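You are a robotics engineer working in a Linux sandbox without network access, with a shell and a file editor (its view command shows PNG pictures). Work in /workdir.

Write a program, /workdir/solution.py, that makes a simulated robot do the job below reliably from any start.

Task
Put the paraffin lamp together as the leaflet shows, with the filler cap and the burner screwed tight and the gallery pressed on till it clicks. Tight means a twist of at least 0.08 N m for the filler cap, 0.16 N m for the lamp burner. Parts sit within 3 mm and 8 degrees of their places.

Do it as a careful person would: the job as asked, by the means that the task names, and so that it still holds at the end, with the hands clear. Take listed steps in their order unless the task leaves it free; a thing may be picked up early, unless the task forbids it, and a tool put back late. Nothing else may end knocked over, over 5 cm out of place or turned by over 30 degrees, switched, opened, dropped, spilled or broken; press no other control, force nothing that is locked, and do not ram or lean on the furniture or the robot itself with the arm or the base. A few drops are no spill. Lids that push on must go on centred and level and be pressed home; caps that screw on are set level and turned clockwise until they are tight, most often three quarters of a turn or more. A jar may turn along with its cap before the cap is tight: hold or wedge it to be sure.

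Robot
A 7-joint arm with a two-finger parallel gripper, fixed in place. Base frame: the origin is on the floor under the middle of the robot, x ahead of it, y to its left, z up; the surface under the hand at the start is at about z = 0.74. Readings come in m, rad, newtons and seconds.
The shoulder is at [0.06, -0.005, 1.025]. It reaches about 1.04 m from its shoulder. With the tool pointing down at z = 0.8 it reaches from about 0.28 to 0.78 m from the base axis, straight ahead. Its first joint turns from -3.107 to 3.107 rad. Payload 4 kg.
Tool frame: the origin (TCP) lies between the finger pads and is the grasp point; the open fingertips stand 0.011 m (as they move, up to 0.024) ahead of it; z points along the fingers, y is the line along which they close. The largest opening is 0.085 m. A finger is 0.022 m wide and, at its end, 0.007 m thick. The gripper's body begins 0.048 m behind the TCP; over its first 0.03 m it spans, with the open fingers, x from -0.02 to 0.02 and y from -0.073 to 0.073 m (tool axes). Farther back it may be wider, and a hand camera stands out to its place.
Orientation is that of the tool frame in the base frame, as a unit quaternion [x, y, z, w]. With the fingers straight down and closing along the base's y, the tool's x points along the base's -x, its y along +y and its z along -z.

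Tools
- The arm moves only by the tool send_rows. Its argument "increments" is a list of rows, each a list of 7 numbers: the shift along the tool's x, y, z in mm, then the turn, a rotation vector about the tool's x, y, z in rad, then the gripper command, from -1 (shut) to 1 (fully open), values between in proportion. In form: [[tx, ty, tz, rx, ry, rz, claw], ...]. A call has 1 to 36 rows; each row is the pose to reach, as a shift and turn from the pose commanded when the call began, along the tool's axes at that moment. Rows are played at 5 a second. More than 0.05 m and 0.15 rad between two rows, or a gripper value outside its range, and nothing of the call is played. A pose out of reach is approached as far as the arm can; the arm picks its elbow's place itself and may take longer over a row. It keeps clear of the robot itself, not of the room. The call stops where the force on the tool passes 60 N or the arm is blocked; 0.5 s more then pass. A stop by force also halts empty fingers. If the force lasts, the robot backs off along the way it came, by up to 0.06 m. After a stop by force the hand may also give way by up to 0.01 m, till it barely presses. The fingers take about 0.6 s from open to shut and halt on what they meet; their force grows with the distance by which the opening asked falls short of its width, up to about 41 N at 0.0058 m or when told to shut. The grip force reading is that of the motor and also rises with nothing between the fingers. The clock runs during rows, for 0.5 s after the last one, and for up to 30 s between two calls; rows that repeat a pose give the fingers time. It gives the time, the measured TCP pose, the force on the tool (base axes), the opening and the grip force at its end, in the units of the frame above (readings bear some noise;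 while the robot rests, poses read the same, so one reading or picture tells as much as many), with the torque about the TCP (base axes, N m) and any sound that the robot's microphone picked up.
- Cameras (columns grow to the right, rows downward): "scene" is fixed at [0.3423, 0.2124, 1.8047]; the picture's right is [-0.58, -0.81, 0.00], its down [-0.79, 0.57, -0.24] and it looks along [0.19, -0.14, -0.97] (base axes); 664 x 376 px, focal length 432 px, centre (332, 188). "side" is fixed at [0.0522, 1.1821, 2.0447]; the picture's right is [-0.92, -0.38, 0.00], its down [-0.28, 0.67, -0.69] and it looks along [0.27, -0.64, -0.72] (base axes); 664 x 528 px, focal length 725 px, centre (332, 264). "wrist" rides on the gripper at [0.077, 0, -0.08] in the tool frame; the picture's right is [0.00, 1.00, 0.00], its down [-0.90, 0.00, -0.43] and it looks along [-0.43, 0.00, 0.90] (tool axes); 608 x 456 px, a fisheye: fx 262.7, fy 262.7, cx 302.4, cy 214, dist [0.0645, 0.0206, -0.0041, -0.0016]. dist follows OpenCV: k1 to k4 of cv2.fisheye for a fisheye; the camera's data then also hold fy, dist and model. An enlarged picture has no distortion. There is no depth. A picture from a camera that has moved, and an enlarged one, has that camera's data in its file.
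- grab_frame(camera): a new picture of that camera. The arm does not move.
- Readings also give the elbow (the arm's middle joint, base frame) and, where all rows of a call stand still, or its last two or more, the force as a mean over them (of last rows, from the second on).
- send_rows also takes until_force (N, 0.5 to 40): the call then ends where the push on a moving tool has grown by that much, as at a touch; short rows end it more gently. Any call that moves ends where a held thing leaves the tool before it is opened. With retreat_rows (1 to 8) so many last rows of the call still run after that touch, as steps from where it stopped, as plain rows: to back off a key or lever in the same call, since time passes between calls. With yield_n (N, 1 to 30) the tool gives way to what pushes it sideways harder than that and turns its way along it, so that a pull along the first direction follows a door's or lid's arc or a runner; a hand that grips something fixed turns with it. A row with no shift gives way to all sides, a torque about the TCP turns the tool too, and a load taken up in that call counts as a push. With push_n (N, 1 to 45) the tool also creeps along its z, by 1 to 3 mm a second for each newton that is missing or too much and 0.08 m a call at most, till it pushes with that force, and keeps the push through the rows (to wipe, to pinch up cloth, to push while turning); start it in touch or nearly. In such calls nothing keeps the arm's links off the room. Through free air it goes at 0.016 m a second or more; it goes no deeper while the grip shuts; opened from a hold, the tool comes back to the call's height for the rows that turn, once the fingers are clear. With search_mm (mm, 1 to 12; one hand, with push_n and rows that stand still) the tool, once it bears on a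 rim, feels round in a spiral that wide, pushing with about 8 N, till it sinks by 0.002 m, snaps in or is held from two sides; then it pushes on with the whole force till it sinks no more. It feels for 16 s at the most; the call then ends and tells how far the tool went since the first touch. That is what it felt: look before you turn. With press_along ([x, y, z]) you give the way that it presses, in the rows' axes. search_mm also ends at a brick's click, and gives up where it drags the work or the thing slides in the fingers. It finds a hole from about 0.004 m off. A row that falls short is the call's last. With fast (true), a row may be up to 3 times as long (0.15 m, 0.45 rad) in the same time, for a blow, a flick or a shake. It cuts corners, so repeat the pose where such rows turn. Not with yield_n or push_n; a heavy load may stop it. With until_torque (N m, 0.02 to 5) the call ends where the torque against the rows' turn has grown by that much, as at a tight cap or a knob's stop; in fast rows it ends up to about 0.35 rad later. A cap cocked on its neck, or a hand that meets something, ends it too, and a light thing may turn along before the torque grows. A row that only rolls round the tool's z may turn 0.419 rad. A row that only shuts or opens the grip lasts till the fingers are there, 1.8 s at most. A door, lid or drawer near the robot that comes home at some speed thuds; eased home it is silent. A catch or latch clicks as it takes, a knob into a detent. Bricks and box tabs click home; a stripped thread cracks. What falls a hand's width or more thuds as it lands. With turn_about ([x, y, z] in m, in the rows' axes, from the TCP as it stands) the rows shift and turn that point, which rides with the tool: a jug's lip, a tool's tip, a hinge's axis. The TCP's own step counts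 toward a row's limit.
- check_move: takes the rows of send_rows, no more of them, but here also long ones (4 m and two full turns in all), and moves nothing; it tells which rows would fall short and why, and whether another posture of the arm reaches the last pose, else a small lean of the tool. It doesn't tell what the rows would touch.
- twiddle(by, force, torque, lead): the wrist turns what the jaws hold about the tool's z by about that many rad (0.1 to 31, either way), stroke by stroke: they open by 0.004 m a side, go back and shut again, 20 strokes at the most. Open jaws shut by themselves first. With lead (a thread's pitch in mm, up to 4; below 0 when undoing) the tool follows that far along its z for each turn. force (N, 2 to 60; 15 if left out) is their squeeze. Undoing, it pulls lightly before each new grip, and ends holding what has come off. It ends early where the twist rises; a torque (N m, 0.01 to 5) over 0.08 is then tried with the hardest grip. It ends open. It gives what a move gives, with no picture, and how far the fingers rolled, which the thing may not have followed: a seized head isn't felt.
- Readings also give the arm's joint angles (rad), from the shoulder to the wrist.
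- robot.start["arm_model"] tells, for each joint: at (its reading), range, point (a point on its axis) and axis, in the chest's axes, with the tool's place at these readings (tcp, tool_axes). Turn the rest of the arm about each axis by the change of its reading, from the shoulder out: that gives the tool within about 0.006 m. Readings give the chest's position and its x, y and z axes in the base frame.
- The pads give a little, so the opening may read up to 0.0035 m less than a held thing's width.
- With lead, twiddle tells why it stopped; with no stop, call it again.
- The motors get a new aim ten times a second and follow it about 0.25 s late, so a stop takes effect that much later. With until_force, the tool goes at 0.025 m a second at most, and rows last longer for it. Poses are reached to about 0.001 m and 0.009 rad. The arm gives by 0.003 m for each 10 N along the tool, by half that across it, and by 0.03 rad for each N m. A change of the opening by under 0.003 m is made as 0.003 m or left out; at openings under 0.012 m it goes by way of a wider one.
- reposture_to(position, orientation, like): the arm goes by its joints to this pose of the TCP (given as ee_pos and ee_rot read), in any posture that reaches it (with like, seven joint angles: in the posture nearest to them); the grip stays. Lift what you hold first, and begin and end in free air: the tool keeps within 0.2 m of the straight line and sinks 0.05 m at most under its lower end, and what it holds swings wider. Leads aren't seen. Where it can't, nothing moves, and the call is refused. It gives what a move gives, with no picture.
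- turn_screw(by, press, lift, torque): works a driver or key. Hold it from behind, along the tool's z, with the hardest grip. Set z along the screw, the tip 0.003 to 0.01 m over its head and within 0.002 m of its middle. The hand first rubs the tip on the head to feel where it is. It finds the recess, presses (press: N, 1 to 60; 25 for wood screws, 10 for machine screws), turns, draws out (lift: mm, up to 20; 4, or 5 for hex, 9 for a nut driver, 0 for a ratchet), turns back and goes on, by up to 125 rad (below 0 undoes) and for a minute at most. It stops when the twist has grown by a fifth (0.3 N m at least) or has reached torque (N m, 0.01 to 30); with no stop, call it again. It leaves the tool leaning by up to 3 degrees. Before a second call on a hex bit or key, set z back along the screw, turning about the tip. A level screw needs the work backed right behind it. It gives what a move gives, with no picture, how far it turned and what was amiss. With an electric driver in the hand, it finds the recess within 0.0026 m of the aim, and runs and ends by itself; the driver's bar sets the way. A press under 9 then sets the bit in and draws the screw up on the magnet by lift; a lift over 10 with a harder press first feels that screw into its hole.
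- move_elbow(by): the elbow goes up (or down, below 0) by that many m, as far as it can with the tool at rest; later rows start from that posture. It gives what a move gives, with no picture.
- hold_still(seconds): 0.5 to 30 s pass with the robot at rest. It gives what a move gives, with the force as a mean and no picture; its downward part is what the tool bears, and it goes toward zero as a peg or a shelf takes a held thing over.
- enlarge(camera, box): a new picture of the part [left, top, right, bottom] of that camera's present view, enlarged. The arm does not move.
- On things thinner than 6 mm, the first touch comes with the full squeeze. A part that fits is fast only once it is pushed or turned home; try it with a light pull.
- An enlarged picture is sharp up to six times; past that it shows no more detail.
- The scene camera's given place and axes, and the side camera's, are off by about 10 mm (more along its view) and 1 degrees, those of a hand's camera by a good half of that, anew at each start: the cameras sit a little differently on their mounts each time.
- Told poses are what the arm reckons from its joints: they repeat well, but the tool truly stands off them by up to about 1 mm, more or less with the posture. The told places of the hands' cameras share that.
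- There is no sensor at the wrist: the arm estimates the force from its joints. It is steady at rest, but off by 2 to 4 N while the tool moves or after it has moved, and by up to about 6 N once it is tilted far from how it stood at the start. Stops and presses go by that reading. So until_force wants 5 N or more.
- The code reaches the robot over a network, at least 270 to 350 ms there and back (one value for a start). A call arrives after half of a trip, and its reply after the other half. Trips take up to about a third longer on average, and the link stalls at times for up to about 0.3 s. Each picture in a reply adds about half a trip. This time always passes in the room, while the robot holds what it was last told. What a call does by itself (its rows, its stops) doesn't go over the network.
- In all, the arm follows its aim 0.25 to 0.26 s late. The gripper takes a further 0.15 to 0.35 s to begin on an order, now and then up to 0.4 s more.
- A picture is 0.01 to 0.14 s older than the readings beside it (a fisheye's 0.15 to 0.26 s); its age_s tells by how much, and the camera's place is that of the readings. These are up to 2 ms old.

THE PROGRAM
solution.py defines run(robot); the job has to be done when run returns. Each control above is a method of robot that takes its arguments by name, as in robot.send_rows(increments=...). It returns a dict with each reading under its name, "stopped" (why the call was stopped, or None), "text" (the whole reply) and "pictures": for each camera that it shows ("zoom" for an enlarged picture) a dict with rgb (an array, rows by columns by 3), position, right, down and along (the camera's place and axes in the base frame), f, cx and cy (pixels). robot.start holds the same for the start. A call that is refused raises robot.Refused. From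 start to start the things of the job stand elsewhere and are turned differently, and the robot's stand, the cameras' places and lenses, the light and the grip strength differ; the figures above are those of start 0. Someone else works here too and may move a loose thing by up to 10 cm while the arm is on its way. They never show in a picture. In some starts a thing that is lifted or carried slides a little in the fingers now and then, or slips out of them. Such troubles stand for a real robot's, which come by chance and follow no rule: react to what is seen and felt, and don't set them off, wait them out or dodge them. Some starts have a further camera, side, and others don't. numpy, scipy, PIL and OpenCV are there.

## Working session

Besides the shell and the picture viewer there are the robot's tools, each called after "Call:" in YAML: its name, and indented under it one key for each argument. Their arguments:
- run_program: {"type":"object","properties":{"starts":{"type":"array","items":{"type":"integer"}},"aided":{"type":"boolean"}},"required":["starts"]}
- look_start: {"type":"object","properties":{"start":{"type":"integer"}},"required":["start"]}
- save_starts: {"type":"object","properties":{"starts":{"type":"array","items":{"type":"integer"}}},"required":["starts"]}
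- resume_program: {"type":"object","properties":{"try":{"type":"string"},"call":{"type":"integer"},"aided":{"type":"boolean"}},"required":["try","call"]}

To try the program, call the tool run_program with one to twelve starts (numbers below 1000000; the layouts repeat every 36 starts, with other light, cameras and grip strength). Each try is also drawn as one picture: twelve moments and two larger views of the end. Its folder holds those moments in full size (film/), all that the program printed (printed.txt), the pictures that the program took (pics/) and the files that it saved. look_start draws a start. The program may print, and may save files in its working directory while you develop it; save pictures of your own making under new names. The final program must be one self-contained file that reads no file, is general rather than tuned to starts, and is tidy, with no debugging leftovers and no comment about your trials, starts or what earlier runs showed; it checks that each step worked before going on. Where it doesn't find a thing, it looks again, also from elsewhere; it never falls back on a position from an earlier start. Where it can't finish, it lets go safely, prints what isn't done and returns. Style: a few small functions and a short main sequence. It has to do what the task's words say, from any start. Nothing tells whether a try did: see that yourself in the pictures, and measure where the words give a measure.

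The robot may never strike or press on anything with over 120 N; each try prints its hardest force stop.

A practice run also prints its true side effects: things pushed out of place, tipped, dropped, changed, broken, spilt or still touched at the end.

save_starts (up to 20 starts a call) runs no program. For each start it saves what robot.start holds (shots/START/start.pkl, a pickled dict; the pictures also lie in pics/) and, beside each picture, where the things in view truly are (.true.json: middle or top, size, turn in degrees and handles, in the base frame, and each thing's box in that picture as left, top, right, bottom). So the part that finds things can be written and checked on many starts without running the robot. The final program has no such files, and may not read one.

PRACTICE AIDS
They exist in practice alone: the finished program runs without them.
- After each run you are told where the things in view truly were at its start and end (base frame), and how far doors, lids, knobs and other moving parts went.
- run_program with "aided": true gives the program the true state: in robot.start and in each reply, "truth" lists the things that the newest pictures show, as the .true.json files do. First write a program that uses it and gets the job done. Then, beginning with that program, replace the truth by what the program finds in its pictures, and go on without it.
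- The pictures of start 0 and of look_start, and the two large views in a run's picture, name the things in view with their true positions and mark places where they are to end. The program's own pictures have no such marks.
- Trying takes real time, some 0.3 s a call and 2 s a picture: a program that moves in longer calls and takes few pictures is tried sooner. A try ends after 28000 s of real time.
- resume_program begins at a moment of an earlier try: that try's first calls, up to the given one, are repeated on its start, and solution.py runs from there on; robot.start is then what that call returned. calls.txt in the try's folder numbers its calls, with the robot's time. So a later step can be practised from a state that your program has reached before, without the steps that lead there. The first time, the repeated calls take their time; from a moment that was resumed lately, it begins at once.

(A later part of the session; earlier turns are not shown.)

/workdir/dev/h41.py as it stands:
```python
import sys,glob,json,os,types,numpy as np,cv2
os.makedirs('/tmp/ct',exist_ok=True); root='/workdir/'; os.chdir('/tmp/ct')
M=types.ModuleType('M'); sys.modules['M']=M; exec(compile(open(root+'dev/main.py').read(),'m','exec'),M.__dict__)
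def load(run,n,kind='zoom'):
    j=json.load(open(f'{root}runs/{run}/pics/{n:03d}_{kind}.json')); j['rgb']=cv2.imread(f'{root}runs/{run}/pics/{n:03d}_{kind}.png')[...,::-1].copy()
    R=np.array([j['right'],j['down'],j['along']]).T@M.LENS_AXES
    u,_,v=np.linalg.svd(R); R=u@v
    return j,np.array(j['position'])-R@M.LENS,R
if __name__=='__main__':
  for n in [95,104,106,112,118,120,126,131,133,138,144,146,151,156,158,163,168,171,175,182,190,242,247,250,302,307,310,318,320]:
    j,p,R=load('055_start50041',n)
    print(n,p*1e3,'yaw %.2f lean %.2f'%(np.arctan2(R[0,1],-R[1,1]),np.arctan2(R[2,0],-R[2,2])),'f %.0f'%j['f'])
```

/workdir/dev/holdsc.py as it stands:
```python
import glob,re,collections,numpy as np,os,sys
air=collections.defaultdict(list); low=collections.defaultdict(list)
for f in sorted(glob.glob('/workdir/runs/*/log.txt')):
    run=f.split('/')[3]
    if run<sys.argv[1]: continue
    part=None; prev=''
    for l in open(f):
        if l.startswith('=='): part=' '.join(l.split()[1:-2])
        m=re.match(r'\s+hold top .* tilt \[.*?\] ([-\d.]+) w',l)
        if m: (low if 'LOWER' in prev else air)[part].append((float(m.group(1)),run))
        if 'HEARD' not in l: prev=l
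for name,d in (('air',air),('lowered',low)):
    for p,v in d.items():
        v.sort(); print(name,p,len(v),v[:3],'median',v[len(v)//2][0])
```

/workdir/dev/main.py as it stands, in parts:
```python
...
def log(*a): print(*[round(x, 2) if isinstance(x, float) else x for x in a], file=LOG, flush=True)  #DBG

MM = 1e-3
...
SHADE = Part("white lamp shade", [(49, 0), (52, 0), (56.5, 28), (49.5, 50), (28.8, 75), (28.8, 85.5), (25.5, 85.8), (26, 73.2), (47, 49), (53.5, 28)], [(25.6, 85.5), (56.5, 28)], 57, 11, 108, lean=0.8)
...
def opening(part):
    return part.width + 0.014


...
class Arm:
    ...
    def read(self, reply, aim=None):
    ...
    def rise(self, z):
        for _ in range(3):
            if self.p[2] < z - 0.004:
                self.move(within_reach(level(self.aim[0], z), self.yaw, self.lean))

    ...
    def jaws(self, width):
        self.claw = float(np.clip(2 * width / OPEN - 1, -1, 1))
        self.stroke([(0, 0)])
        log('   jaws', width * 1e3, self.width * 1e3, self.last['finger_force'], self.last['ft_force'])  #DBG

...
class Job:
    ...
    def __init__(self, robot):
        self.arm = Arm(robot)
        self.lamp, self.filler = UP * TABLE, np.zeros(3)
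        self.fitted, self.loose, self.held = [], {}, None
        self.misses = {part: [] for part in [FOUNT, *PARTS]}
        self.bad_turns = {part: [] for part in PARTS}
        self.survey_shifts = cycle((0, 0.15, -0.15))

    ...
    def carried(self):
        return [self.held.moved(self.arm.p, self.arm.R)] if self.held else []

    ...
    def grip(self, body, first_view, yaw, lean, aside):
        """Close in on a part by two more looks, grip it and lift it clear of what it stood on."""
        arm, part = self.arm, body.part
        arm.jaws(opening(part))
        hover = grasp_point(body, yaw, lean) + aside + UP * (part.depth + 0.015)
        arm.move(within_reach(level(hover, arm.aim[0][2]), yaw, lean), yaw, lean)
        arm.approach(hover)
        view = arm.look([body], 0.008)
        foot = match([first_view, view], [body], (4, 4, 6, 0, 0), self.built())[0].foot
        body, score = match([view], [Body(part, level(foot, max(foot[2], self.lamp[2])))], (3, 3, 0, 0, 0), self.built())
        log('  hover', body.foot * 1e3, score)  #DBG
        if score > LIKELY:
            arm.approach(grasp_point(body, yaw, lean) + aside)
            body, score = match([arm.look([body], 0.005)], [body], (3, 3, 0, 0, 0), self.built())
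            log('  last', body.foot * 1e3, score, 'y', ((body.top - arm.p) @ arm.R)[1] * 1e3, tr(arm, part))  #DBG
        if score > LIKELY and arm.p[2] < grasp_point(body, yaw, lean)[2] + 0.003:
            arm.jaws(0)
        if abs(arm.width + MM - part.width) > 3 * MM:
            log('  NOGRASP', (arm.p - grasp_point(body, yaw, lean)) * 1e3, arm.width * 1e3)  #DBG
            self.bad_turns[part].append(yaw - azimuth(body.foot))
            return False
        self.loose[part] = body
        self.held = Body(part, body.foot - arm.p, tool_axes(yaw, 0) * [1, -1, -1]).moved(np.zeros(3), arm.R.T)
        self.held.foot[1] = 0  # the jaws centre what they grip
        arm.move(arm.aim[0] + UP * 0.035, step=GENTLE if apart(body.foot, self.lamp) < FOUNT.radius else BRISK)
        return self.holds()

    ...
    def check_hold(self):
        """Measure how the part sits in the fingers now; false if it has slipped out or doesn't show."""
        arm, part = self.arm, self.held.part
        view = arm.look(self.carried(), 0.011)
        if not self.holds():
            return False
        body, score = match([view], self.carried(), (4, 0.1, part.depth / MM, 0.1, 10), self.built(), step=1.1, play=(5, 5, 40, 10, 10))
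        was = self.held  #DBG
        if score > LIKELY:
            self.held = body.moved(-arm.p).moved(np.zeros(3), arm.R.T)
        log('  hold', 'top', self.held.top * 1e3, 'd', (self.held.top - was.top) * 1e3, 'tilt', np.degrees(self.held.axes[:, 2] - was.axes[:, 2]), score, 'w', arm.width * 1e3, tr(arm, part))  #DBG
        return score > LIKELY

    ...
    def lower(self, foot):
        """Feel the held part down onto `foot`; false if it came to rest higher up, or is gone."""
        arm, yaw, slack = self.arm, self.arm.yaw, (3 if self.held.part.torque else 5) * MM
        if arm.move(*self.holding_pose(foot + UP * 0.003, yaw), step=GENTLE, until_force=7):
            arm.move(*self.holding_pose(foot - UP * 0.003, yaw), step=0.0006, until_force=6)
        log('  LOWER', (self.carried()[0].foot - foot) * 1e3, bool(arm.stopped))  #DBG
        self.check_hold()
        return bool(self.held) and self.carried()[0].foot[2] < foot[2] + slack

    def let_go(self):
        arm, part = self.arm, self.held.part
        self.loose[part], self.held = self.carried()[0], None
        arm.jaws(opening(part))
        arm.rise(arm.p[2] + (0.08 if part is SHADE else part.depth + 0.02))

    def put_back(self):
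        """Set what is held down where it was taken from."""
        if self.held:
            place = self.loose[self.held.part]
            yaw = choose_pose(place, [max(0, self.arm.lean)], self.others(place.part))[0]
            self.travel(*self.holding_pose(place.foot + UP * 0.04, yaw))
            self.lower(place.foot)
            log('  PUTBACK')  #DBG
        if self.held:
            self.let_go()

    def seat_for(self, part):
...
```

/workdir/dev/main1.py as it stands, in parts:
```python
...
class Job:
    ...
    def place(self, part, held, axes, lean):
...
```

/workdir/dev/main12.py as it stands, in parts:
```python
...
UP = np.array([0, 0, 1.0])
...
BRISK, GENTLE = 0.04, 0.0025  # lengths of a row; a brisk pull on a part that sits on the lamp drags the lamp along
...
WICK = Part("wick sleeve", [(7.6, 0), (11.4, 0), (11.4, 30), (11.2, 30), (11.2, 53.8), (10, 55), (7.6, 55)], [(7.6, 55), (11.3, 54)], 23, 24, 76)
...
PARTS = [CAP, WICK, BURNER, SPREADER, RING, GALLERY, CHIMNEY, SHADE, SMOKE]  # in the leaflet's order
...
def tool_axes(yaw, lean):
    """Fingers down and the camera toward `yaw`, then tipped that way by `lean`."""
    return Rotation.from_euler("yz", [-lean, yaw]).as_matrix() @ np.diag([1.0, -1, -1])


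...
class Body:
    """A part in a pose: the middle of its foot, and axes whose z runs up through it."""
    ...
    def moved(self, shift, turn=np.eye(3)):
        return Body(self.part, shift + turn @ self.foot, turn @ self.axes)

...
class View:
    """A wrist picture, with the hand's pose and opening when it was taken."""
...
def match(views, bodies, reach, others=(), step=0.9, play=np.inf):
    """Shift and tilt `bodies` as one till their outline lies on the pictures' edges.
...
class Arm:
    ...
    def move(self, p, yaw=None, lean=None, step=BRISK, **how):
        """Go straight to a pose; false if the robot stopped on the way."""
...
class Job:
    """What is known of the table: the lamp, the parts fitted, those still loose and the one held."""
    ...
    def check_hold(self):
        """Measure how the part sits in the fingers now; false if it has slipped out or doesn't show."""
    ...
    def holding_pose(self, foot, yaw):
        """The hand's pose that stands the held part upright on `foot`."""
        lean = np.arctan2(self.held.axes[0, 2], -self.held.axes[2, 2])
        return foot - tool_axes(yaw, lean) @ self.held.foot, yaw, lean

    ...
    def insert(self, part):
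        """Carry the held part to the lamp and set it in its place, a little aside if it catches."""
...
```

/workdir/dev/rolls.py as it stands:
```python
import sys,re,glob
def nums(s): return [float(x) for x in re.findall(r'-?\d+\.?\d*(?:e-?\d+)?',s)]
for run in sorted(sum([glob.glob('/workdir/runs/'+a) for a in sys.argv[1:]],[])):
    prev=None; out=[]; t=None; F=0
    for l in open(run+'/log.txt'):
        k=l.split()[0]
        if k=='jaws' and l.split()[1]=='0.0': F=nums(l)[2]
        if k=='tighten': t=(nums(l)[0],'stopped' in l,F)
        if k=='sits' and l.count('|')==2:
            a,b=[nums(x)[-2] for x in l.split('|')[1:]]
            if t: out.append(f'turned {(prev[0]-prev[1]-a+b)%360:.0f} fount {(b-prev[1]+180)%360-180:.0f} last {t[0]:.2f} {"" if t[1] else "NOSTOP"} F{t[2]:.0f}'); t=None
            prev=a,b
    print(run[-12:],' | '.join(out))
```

```bash
cd /workdir && cat > dev/h39c.py <<'EOF'
import sys,glob,pickle; sys.path.insert(0,'/workdir/dev')
from h41 import *
np.set_printoptions(precision=2,suppress=True,linewidth=200)
lamp=np.array([0.6913,-0.0388,0.7398])
built=[M.Body(M.FOUNT,lamp)]+[M.Body(p,lamp+M.UP*p.seat) for p in M.PARTS[1:6]]
h0=None
for f in sorted(glob.glob('/workdir/runs/065_start50039/*check_hold_glass*.pkl')):
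    d=pickle.load(open(f,'rb')); pic=dict(d['pic']); pic['rgb']=cv2.imread(f[:-3]+'png')[...,::-1].copy()
    v=M.View(pic,types.SimpleNamespace(p=d['p'],R=d['R'],width=d['w'],trim=d['trim']))
    _,foot,axes=d['bodies'][0]; prior=M.Body(M.CHIMNEY,foot,axes).moved(-v.p).moved(np.zeros(3),v.R.T)
    h0=h0 or prior
    t=d['truth']; t=[x for x in (t['things'] if isinstance(t,dict) else t) if x['name']=='glass chimney'][0]
    out=[]
    for h in (prior,h0):
        b,s=M.match([v],[h.moved(v.p,v.R)],(4,0.1,30,0.1,10),built,step=1.1,play=(5,5,40,10,10))
        out+=[b.moved(-v.p).moved(np.zeros(3),v.R.T).foot*1e3,'%.2f'%s,'err',((b.foot+b.top)/2-t['centre'])[:2]*1e3,'|']
    print(*out)
print('054')
trim=np.array([-4.86,-2.8,9.06,2.3,3.35,-13.42])*1e-3
def view(n,w):
    j,p,R=load('054_start50039',n); return M.View(j,types.SimpleNamespace(p=p,R=R,width=w,trim=trim))
v=view(384,0.05)
b,s=M.match([v],[M.Body(M.CHIMNEY,np.array([0.804,0.305,0.74]))],(4,4,0,0,0))
yaw=np.arctan2(v.R[0,1],-v.R[1,1])
h0=M.Body(M.CHIMNEY,b.foot-v.p,M.tool_axes(yaw,0)*[1,-1,-1]).moved(np.zeros(3),v.R.T); h0.foot[1]=0
for n in [390,396,401,407,411,417,421,428,432,438,442,448]:
    v=view(n,0.0345)
    b,s=M.match([v],[h0.moved(v.p,v.R)],(4,0.1,30,0.1,10),built,step=1.1,play=(5,5,40,10,10))
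    print(n,b.moved(-v.p).moved(np.zeros(3),v.R.T).foot*1e3,'%.2f'%s)
EOF
python3 dev/h39c.py
```

```text
[-53.94   0.25 113.31] 0.76 err [ 0.09 -0.56] | [-53.94   0.25 113.31] 0.76 err [ 0.09 -0.56] |
[-56.29   0.99 112.15] 0.81 err [-1.27 -1.  ] | [-54.11   0.1  113.33] 0.83 err [-0.05 -0.63] |
[-57.43   1.5  111.73] 0.72 err [-2.02 -1.37] | [-54.46   0.   113.2 ] 0.77 err [-0.34 -0.72] |
[-58.21   1.97 111.27] 0.82 err [-1.87 -2.01] | [-54.79  -0.03 112.87] 0.90 err [ 0.07 -1.14] |
[-57.9    2.74 111.41] 0.68 err [-1.45 -2.36] | [-54.92  -0.2  112.71] 0.86 err [ 0.25 -1.  ] |
[-58.25   2.23 111.19] 0.85 err [-1.67 -1.85] | [-55.36  -0.38 112.41] 0.90 err [-0.01 -0.65] |
[-58.24   1.91 111.2 ] 0.71 err [-1.17 -1.69] | [-55.26  -0.28 112.4 ] 0.85 err [ 0.49 -0.69] |
[-58.46   1.96 110.96] 0.82 err [-1.74 -1.35] | [-55.39  -0.32 112.35] 0.93 err [ 0.01 -0.33] |
[-58.24   2.19 111.21] 0.72 err [-1.37 -1.66] | [-55.43  -0.47 112.24] 0.85 err [ 0.23 -0.43] |
[-58.16   1.27 111.01] 0.82 err [-0.64 -1.33] | [-53.36  -0.46 113.43] 0.78 err [ 2.04 -0.66] |
[-58.25   1.28 110.99] 0.69 err [-0.47 -1.75] | [-56.81  -0.51 111.6 ] 0.62 err [ 0.37 -0.91] |
[-57.74   1.9  111.1 ] 0.74 err [-0.1  -2.16] | [-53.72  -0.28 113.14] 0.80 err [ 2.19 -1.23] |
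054
390 [-54.88   0.26 114.11] 0.78
396 [-54.85  -0.03 114.11] 0.88
401 [-54.86   0.07 114.1 ] 0.79
407 [-54.85  -0.12 114.04] 0.91
411 [-54.87  -0.08 113.93] 0.79
417 [-54.87  -0.05 113.93] 0.90
421 [-54.92  -0.09 113.91] 0.75
428 [-55.45  -0.23 113.61] 0.92
432 [-55.69  -0.23 113.57] 0.82
438 [-55.78  -0.52 113.39] 0.89
442 [-55.96  -0.33 113.3 ] 0.85
448 [-56.04  -0.21 113.26] 0.92
```

```bash
cd /workdir && python3 - <<'EOF'
s=open('dev/main.py').read()
def rep(a,b):
    global s
    assert s.count(a)==1,a
    s=s.replace(a,b)
rep('''        self.fitted, self.loose, self.held = [], {}, None
''','''        self.fitted, self.loose = [], {}
        self.gripped = self.held = None  # in the tool's frame: as it was taken, and as it was last seen
''')
rep('''        self.held = Body(part, body.foot - arm.p, tool_axes(yaw, 0)''','''        self.gripped = self.held = Body(part, body.foot - arm.p, tool_axes(yaw, 0)''')
rep('''        body, score = match([view], self.carried(), (4, 0.1, part.depth / MM, 0.1, 10), self.built(), step=1.1, play=(5, 5, 40, 10, 10))
''','''        guesses, reach = [hold.moved(arm.p, arm.R) for hold in {self.gripped, self.held}], (4, 0.1, part.depth / MM, 0.1, 10)
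        body, score = max((match([view], [guess], reach, self.built(), step=1.1, play=(5, 5, 40, 10, 10)) for guess in guesses), key=lambda f: f[1])
''')
rep('''        """Feel the held part down onto `foot`; false if it came to rest higher up, or is gone."""''',
    '''        """Feel the held part down onto `foot`; false if it is held up higher."""''')
rep('''        return bool(self.held) and self.carried()[0].foot[2] < foot[2] + slack
''','''        return not self.held or self.carried()[0].foot[2] < foot[2] + slack
''')
rep('''    def let_go(self):
        arm, part = self.arm, self.held.part
        self.loose[part], self.held = self.carried()[0], None
        arm.jaws(opening(part))
        arm.rise(arm.p[2] + (0.08 if part is SHADE else part.depth + 0.02))
''','''    def let_go(self, part):
        if self.held:
            self.loose[part], self.held = self.carried()[0], None
        self.arm.jaws(opening(part))
        self.arm.rise(self.arm.p[2] + (0.08 if part is SHADE else part.depth + 0.02))
''')
rep('''            log('  PUTBACK')  #DBG
        if self.held:
            self.let_go()
''','''            log('  PUTBACK')  #DBG
            self.let_go(place.part)
''')
rep('''                    self.let_go()
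                    return self.sits''','''                    self.let_go(part)
                    return self.sits''')
open('dev/main.py','w').write(s)
EOF
sed -n '/    def holds/,/    def screw/p' dev/main.py | grep -v '#DBG'
```

```text
    def holds(self):
        """Whether the part is still between the fingers; if not, it has to be looked for again."""
        if self.arm.width < self.held.part.width - 5 * MM:
            del self.loose[self.held.part]
            self.held = None
        return bool(self.held)

    def check_hold(self):
        """Measure how the part sits in the fingers now; false if it has slipped out or doesn't show."""
        arm, part = self.arm, self.held.part
        view = arm.look(self.carried(), 0.011)
        if not self.holds():
            return False
        guesses, reach = [hold.moved(arm.p, arm.R) for hold in {self.gripped, self.held}], (4, 0.1, part.depth / MM, 0.1, 10)
        body, score = max((match([view], [guess], reach, self.built(), step=1.1, play=(5, 5, 40, 10, 10)) for guess in guesses), key=lambda f: f[1])
        if score > LIKELY:
            self.held = body.moved(-arm.p).moved(np.zeros(3), arm.R.T)
        return score > LIKELY

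    def holding_pose(self, foot, yaw):
        """The hand's pose that stands the held part upright on `foot`."""
        lean = np.arctan2(self.held.axes[0, 2], -self.held.axes[2, 2])
        return foot - tool_axes(yaw, lean) @ self.held.foot, yaw, lean

    def lower(self, foot):
        """Feel the held part down onto `foot`; false if it is held up higher."""
        arm, yaw, slack = self.arm, self.arm.yaw, (3 if self.held.part.torque else 5) * MM
        if arm.move(*self.holding_pose(foot + UP * 0.003, yaw), step=GENTLE, until_force=7):
            arm.move(*self.holding_pose(foot - UP * 0.003, yaw), step=0.0006, until_force=6)
        self.check_hold()
        return not self.held or self.carried()[0].foot[2] < foot[2] + slack

    def let_go(self, part):
        if self.held:
            self.loose[part], self.held = self.carried()[0], None
        self.arm.jaws(opening(part))
        self.arm.rise(self.arm.p[2] + (0.08 if part is SHADE else part.depth + 0.02))

    def put_back(self):
        """Set what is held down where it was taken from."""
        if self.held:
            place = self.loose[self.held.part]
            yaw = choose_pose(place, [max(0, self.arm.lean)], self.others(place.part))[0]
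            self.travel(*self.holding_pose(place.foot + UP * 0.04, yaw))
            self.lower(place.foot)
            self.let_go(place.part)

    def seat_for(self, part):
        """Where the part's foot has to go; the smoke cap meets the chimney's own top halfway."""
        foot = self.home(part, part.loose).foot
        if part is SMOKE:
            glass = self.home(CHIMNEY)
            glass, score = match([self.arm.look([glass], 0.005)], [glass], (4, 4, 0, 0.1, 0.1), [self.home(SHADE), *self.carried()])
            if score > LIKELY:
                return level((glass.top + foot) / 2, foot[2])
        return foot

    def insert(self, part):
        """Carry the held part to the lamp and set it in its place, a little aside if it catches."""
        for nudge in ((0, 0), (0, 0), (1.2, 0), (-1.2, 0), (0, 1.2), (0, -1.2)):
            goal = self.home(part, part.loose)
            yaw = choose_pose(goal, [max(0, self.arm.lean)], self.others(part))[0] if part is CAP else azimuth(goal.foot)
            back = 0 if part is SHADE else part.radius + 0.04
            self.travel(*self.holding_pose(level(goal.foot, self.top() + 0.012) - back * heading(yaw), yaw))
            if self.check_hold() and self.find_lamp():
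                seat = self.seat_for(part)
                foot = seat + np.r_[nudge, 0] * MM
                above = self.holding_pose(level(foot, self.top() + 0.012), yaw)
                self.arm.move(*above)
                if self.lower(foot):
                    self.let_go(part)
                    return self.sits(Body(part, seat), 3 * MM)
                self.arm.move(*above, step=GENTLE)
            if not self.held:
                break
        return False

    def screw(self, part):
```

```bash
cd /workdir && sed -i 's/false if it is held up higher\./false if something stops it higher up./' dev/main.py && cp dev/main.py dev/main12.py && cat dev/main.py > solution.py && cat >> solution.py <<'EOF'


_run = run
def run(robot):
    seen = set()
    lower = Job.lower
    def f(self, foot):
        part = self.held.part
        if part in (WICK, SHADE) and part not in seen:
            seen.add(part); log('  FAULT drop')
            self.arm.move(*self.holding_pose(foot + UP * 0.03, self.arm.yaw), step=GENTLE, until_force=7)
            self.arm.jaws(opening(part)); self.arm.jaws(0)
            self.check_hold()
            return not self.held or self.carried()[0].foot[2] < foot[2] + 0.005
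        ok = lower(self, foot)
        if part in seen: return ok
        seen.add(part); log('  FAULT blocked'); return False
    Job.lower = f
    _run(robot)
EOF
```

```text
(no output)
```

Call:
run_program:
  starts: [50041,50039,50003,50012]
  aided: true

```text
start 50041: the program ran to its end; ended at 1012 s after 498 calls; force stops 0; side effects: none; picture: runs/066_start50041/film.png
truly, at the start (base frame, m): green lamp fount middle [0.619, -0.121, 0.804], turned -99.0 degrees; wick sleeve middle [0.52, 0.08, 0.771], turned -90.0 degrees; flame spreader middle [0.6, 0.075, 0.765], turned -90.0 degrees; shade ring middle [0.553, -0.305, 0.749], turned -93.0 degrees; glass chimney middle [0.526, -0.439, 0.809], turned -46.0 degrees; white lamp shade middle [0.664, -0.405, 0.787], turned -93.0 degrees; smoke cap middle [0.68, 0.08, 0.759], turned -90.0 degrees; filler cap middle [0.537, 0.23, 0.751], turned -122.0 degrees; lamp burner middle [0.6, 0.195, 0.769], turned -90.0 degrees; chimney gallery middle [0.68, 0.195, 0.754], turned 0.0 degrees; red lamp tray middle [0.609, -0.356, 0.745], turned -93.0 degrees
truly, at the end (base frame, m): green lamp fount middle [0.619, -0.121, 0.804], turned -100.0 degrees; wick sleeve middle [0.62, -0.121, 0.843], turned -128.0 degrees; flame spreader middle [0.62, -0.121, 0.869], turned -111.0 degrees; shade ring middle [0.62, -0.122, 0.85], turned -72.0 degrees; glass chimney middle [0.619, -0.121, 0.927], turned -19.0 degrees; white lamp shade middle [0.62, -0.123, 0.891], turned -71.0 degrees; smoke cap middle [0.619, -0.12, 0.998], turned -110.0 degrees; filler cap middle [0.58, -0.149, 0.824], turned -142.0 degrees; lamp burner middle [0.617, -0.126, 0.842], turned 60.0 degrees; chimney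 gallery middle [0.619, -0.121, 0.867], turned -29.0 degrees; lamp leaflet middle [0.864, -0.108, 0.873], turned -87.0 degrees; blue lamp tray middle [0.6, 0.135, 0.752], turned -90.0 degrees; red lamp tray middle [0.609, -0.356, 0.745], turned -93.0 degrees
The lamp is assembled.

start 50039: the program ran to its end; ended at 996 s after 503 calls; force stops 0; side effects: none; picture: runs/066_start50039/film.png
truly, at the start (base frame, m): green lamp fount middle [0.69, -0.04, 0.804], turned 90.0 degrees; wick sleeve middle [0.73, -0.23, 0.771], turned 90.0 degrees; flame spreader middle [0.65, -0.225, 0.765], turned 90.0 degrees; shade ring middle [0.716, 0.184, 0.749], turned 91.0 degrees; glass chimney middle [0.804, 0.305, 0.805], turned -165.0 degrees; white lamp shade middle [0.598, 0.276, 0.787], turned 91.0 degrees; smoke cap middle [0.57, -0.23, 0.759], turned 90.0 degrees; filler cap middle [0.711, -0.305, 0.751], turned 41.0 degrees; lamp burner middle [0.65, -0.345, 0.769], turned 90.0 degrees; chimney gallery middle [0.57, -0.345, 0.754], turned -180.0 degrees; lamp leaflet middle [0.388, -0.09, 0.873], turned 85.0 degrees
truly, at the end (base frame, m): green lamp fount middle [0.691, -0.039, 0.804], turned 90.0 degrees; wick sleeve middle [0.691, -0.039, 0.843], turned 117.0 degrees; flame spreader middle [0.692, -0.039, 0.869], turned 107.0 degrees; shade ring middle [0.691, -0.039, 0.85], turned 56.0 degrees; glass chimney middle [0.692, -0.039, 0.927], turned 169.0 degrees; white lamp shade middle [0.692, -0.038, 0.891], turned 60.0 degrees; smoke cap middle [0.692, -0.039, 0.998], turned 111.0 degrees; filler cap middle [0.725, -0.005, 0.824], turned 53.0 degrees; lamp burner middle [0.689, -0.034, 0.842], turned -64.0 degrees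; chimney gallery middle [0.691, -0.039, 0.867], turned -149.0 degrees; lamp leaflet middle [0.388, -0.09, 0.873], turned 85.0 degrees; blue lamp tray middle [0.65, -0.285, 0.752], turned 90.0 degrees
truly, parts that move: barrel pump handle turns from 0 (shut) to 40 (open) degrees: -0 at the start, -0 to -0 on the way, -0 at the end
The lamp is assembled.

start 50003: the program ran to its end; ended at 1014 s after 503 calls; force stops 0; side effects: none; picture: runs/066_start50003/film.png
truly, at the start (base frame, m): green lamp fount middle [0.69, -0.04, 0.804], turned 90.0 degrees; wick sleeve middle [0.73, -0.23, 0.771], turned 90.0 degrees; flame spreader middle [0.65, -0.225, 0.765], turned 90.0 degrees; shade ring middle [0.716, 0.184, 0.749], turned 91.0 degrees; glass chimney middle [0.804, 0.304, 0.805], turned -165.0 degrees; white lamp shade middle [0.598, 0.276, 0.787], turned 91.0 degrees; smoke cap middle [0.57, -0.23, 0.759], turned 90.0 degrees; filler cap middle [0.711, -0.305, 0.751], turned 41.0 degrees; lamp burner middle [0.65, -0.346, 0.769], turned 90.0 degrees; chimney gallery middle [0.57, -0.345, 0.754], turned 180.0 degrees; lamp leaflet middle [0.388, -0.09, 0.873], turned 85.0 degrees
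truly, at the end (base frame, m): green lamp fount middle [0.689, -0.039, 0.804], turned 90.0 degrees; wick sleeve middle [0.69, -0.039, 0.843], turned 110.0 degrees; flame spreader middle [0.69, -0.039, 0.869], turned 107.0 degrees; shade ring middle [0.69, -0.039, 0.85], turned 57.0 degrees; glass chimney middle [0.69, -0.039, 0.927], turned 169.0 degrees; white lamp shade middle [0.688, -0.039, 0.891], turned 60.0 degrees; smoke cap middle [0.689, -0.039, 0.998], turned 111.0 degrees; filler cap middle [0.724, -0.005, 0.824], turned 52.0 degrees; lamp burner middle [0.687, -0.035, 0.842], turned -61.0 degrees; chimney gallery middle [0.689, -0.039, 0.867], turned -149.0 degrees; lamp leaflet middle [0.388, -0.09, 0.873], turned 85.0 degrees; blue lamp tray middle [0.65, -0.285, 0.752], turned 90.0 degrees
truly, parts that move: barrel pump handle turns from 0 (shut) to 40 (open) degrees: -0 at the start, -0 to -0 on the way, -0 at the end
The lamp is assembled.

start 50012: the program ran to its end; ended at 1143 s after 552 calls; force stops 0; side effects: none; picture: runs/066_start50012/film.png
truly, at the start (base frame, m): green lamp fount middle [0.608, 0.075, 0.804], turned -138.0 degrees; wick sleeve middle [0.725, -0.136, 0.771], turned 88.0 degrees; flame spreader middle [0.645, -0.129, 0.765], turned 88.0 degrees; shade ring middle [0.716, 0.291, 0.749], turned 77.0 degrees; glass chimney middle [0.756, 0.389, 0.809], turned 55.0 degrees; white lamp shade middle [0.624, 0.408, 0.787], turned 77.0 degrees; smoke cap middle [0.565, -0.131, 0.759], turned 88.0 degrees; filler cap middle [0.709, -0.273, 0.751], turned 87.0 degrees; lamp burner middle [0.642, -0.249, 0.769], turned 88.0 degrees; chimney gallery middle [0.562, -0.246, 0.754], turned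 178.0 degrees
truly, at the end (base frame, m): green lamp fount middle [0.607, 0.071, 0.804], turned -144.0 degrees; wick sleeve middle [0.607, 0.07, 0.843], turned 116.0 degrees; flame spreader middle [0.607, 0.07, 0.869], turned 108.0 degrees; shade ring middle [0.607, 0.071, 0.85], turned 4.0 degrees; glass chimney middle [0.607, 0.07, 0.927], turned 33.0 degrees; white lamp shade middle [0.607, 0.071, 0.891], turned 49.0 degrees; smoke cap middle [0.606, 0.07, 0.998], turned 110.0 degrees; filler cap middle [0.559, 0.078, 0.825], turned 116.0 degrees; lamp burner middle [0.604, 0.075, 0.842], turned -63.0 degrees; chimney gallery middle [0.607, 0.071, 0.867], turned -148.0 degrees; lamp leaflet middle [0.393, 0.085, 0.873], turned 90.0 degrees
truly, parts that move: barrel pump handle turns from 0 (shut) to 40 (open) degrees: -0 at the start, -0 to -0 on the way, -0 at the end
The lamp is assembled.
```

```bash
cd /workdir && for r in runs/066_*; do echo; echo $r; grep -E 'FAULT|NOGRASP|LOST|UNSEATED|PUTBACK|BLOCKED|RELOC|^==' $r/log.txt | awk '{printf "%s ", ($1=="=="? "| "$2" "$3":" : $1)}'; done; echo; python3 dev/rolls.py '066*'; python3 dev/holdsc.py 066 | cut -c1-140; grep -v '#DBG' dev/main.py > solution.py; cp solution.py dev/final12.py; python3 -m pyflakes solution.py 2>&1 | head; python3 -c "import ast;ast.parse(open('solution.py').read())"; grep -nE 'log\(|pickle|time\.|open\(' solution.py; wc solution.py
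```

```text
runs/066_start50003
| filler cap: FAULT BLOCKED | wick sleeve: FAULT LOST | lamp burner: FAULT BLOCKED | flame spreader: FAULT BLOCKED | shade ring: FAULT BLOCKED | chimney gallery: FAULT BLOCKED | glass chimney: FAULT BLOCKED | white lamp: FAULT LOST | smoke cap: FAULT BLOCKED 
runs/066_start50012
| filler cap: FAULT BLOCKED | wick sleeve: FAULT LOST | lamp burner: FAULT BLOCKED | flame spreader: FAULT BLOCKED | shade ring: NOGRASP FAULT BLOCKED | chimney gallery: FAULT BLOCKED | glass chimney: FAULT BLOCKED | white lamp: FAULT LOST | smoke cap: FAULT BLOCKED 
runs/066_start50039
| filler cap: FAULT BLOCKED | wick sleeve: FAULT LOST | lamp burner: FAULT BLOCKED | flame spreader: FAULT BLOCKED | shade ring: FAULT BLOCKED | chimney gallery: FAULT BLOCKED | glass chimney: FAULT BLOCKED | white lamp: FAULT LOST | smoke cap: FAULT BLOCKED 
runs/066_start50041
| filler cap: FAULT BLOCKED | wick sleeve: FAULT LOST | lamp burner: FAULT BLOCKED | flame spreader: FAULT BLOCKED | shade ring: FAULT BLOCKED | chimney gallery: FAULT BLOCKED | glass chimney: FAULT BLOCKED | white lamp: FAULT LOST | smoke cap: FAULT BLOCKED 
6_start50003 turned 359 fount 0 last 0.03  F33 | turned 181 fount 0 last 0.53 NOSTOP F33
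6_start50012 turned 359 fount -5 last 0.33  F42 | turned 180 fount -1 last 0.43 NOSTOP F42
6_start50039 turned 0 fount 0 last 0.10  F25 | turned 180 fount 0 last 0.72 NOSTOP F25
6_start50041 turned 0 fount -1 last 0.12  F40 | turned 182 fount -1 last 0.45 NOSTOP F40
air filler cap 8 [(0.74, '066_start50041'), (0.76, '066_start50041'), (0.83, '066_start50003')] median 0.83
air wick sleeve 4 [(0.88, '066_start50012'), (0.91, '066_start50003'), (0.92, '066_start50039')] median 0.92
air lamp burner 8 [(0.78, '066_start50012'), (0.79, '066_start50003'), (0.8, '066_start50012')] median 0.81
air flame spreader 8 [(0.8, '066_start50041'), (0.82, '066_start50003'), (0.83, '066_start50041')] median 0.87
air shade ring 8 [(0.81, '066_start50039'), (0.81, '066_start50039'), (0.84, '066_start50003')] median 0.85
air chimney gallery 8 [(0.78, '066_start50039'), (0.8, '066_start50003'), (0.82, '066_start50003')] median 0.82
air glass chimney 8 [(0.67, '066_start50041'), (0.71, '066_start50041'), (0.72, '066_start50012')] median 0.76
air white lamp shade 4 [(0.97, '066_start50041'), (0.98, '066_start50012'), (0.99, '066_start50003')] median 0.99
air smoke cap 8 [(0.9, '066_start50003'), (0.9, '066_start50003'), (0.92, '066_start50012')] median 0.92
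lowered filler cap 8 [(0.69, '066_start50003'), (0.69, '066_start50041'), (0.7, '066_start50041')] median 0.74
lowered lamp burner 8 [(0.77, '066_start50012'), (0.78, '066_start50003'), (0.78, '066_start50003')] median 0.79
lowered flame spreader 8 [(0.76, '066_start50041'), (0.79, '066_start50012'), (0.81, '066_start50012')] median 0.85
lowered shade ring 8 [(0.83, '066_start50039'), (0.84, '066_start50039'), (0.86, '066_start50041')] median 0.87
lowered chimney gallery 8 [(0.73, '066_start50039'), (0.74, '066_start50039'), (0.75, '066_start50012')] median 0.76
lowered glass chimney 8 [(0.77, '066_start50012'), (0.79, '066_start50012'), (0.79, '066_start50041')] median 0.82
lowered smoke cap 8 [(0.9, '066_start50003'), (0.9, '066_start50003'), (0.92, '066_start50012')] median 0.93
python3.13: No module named pyflakes
  774  5086 39120 solution.py
```

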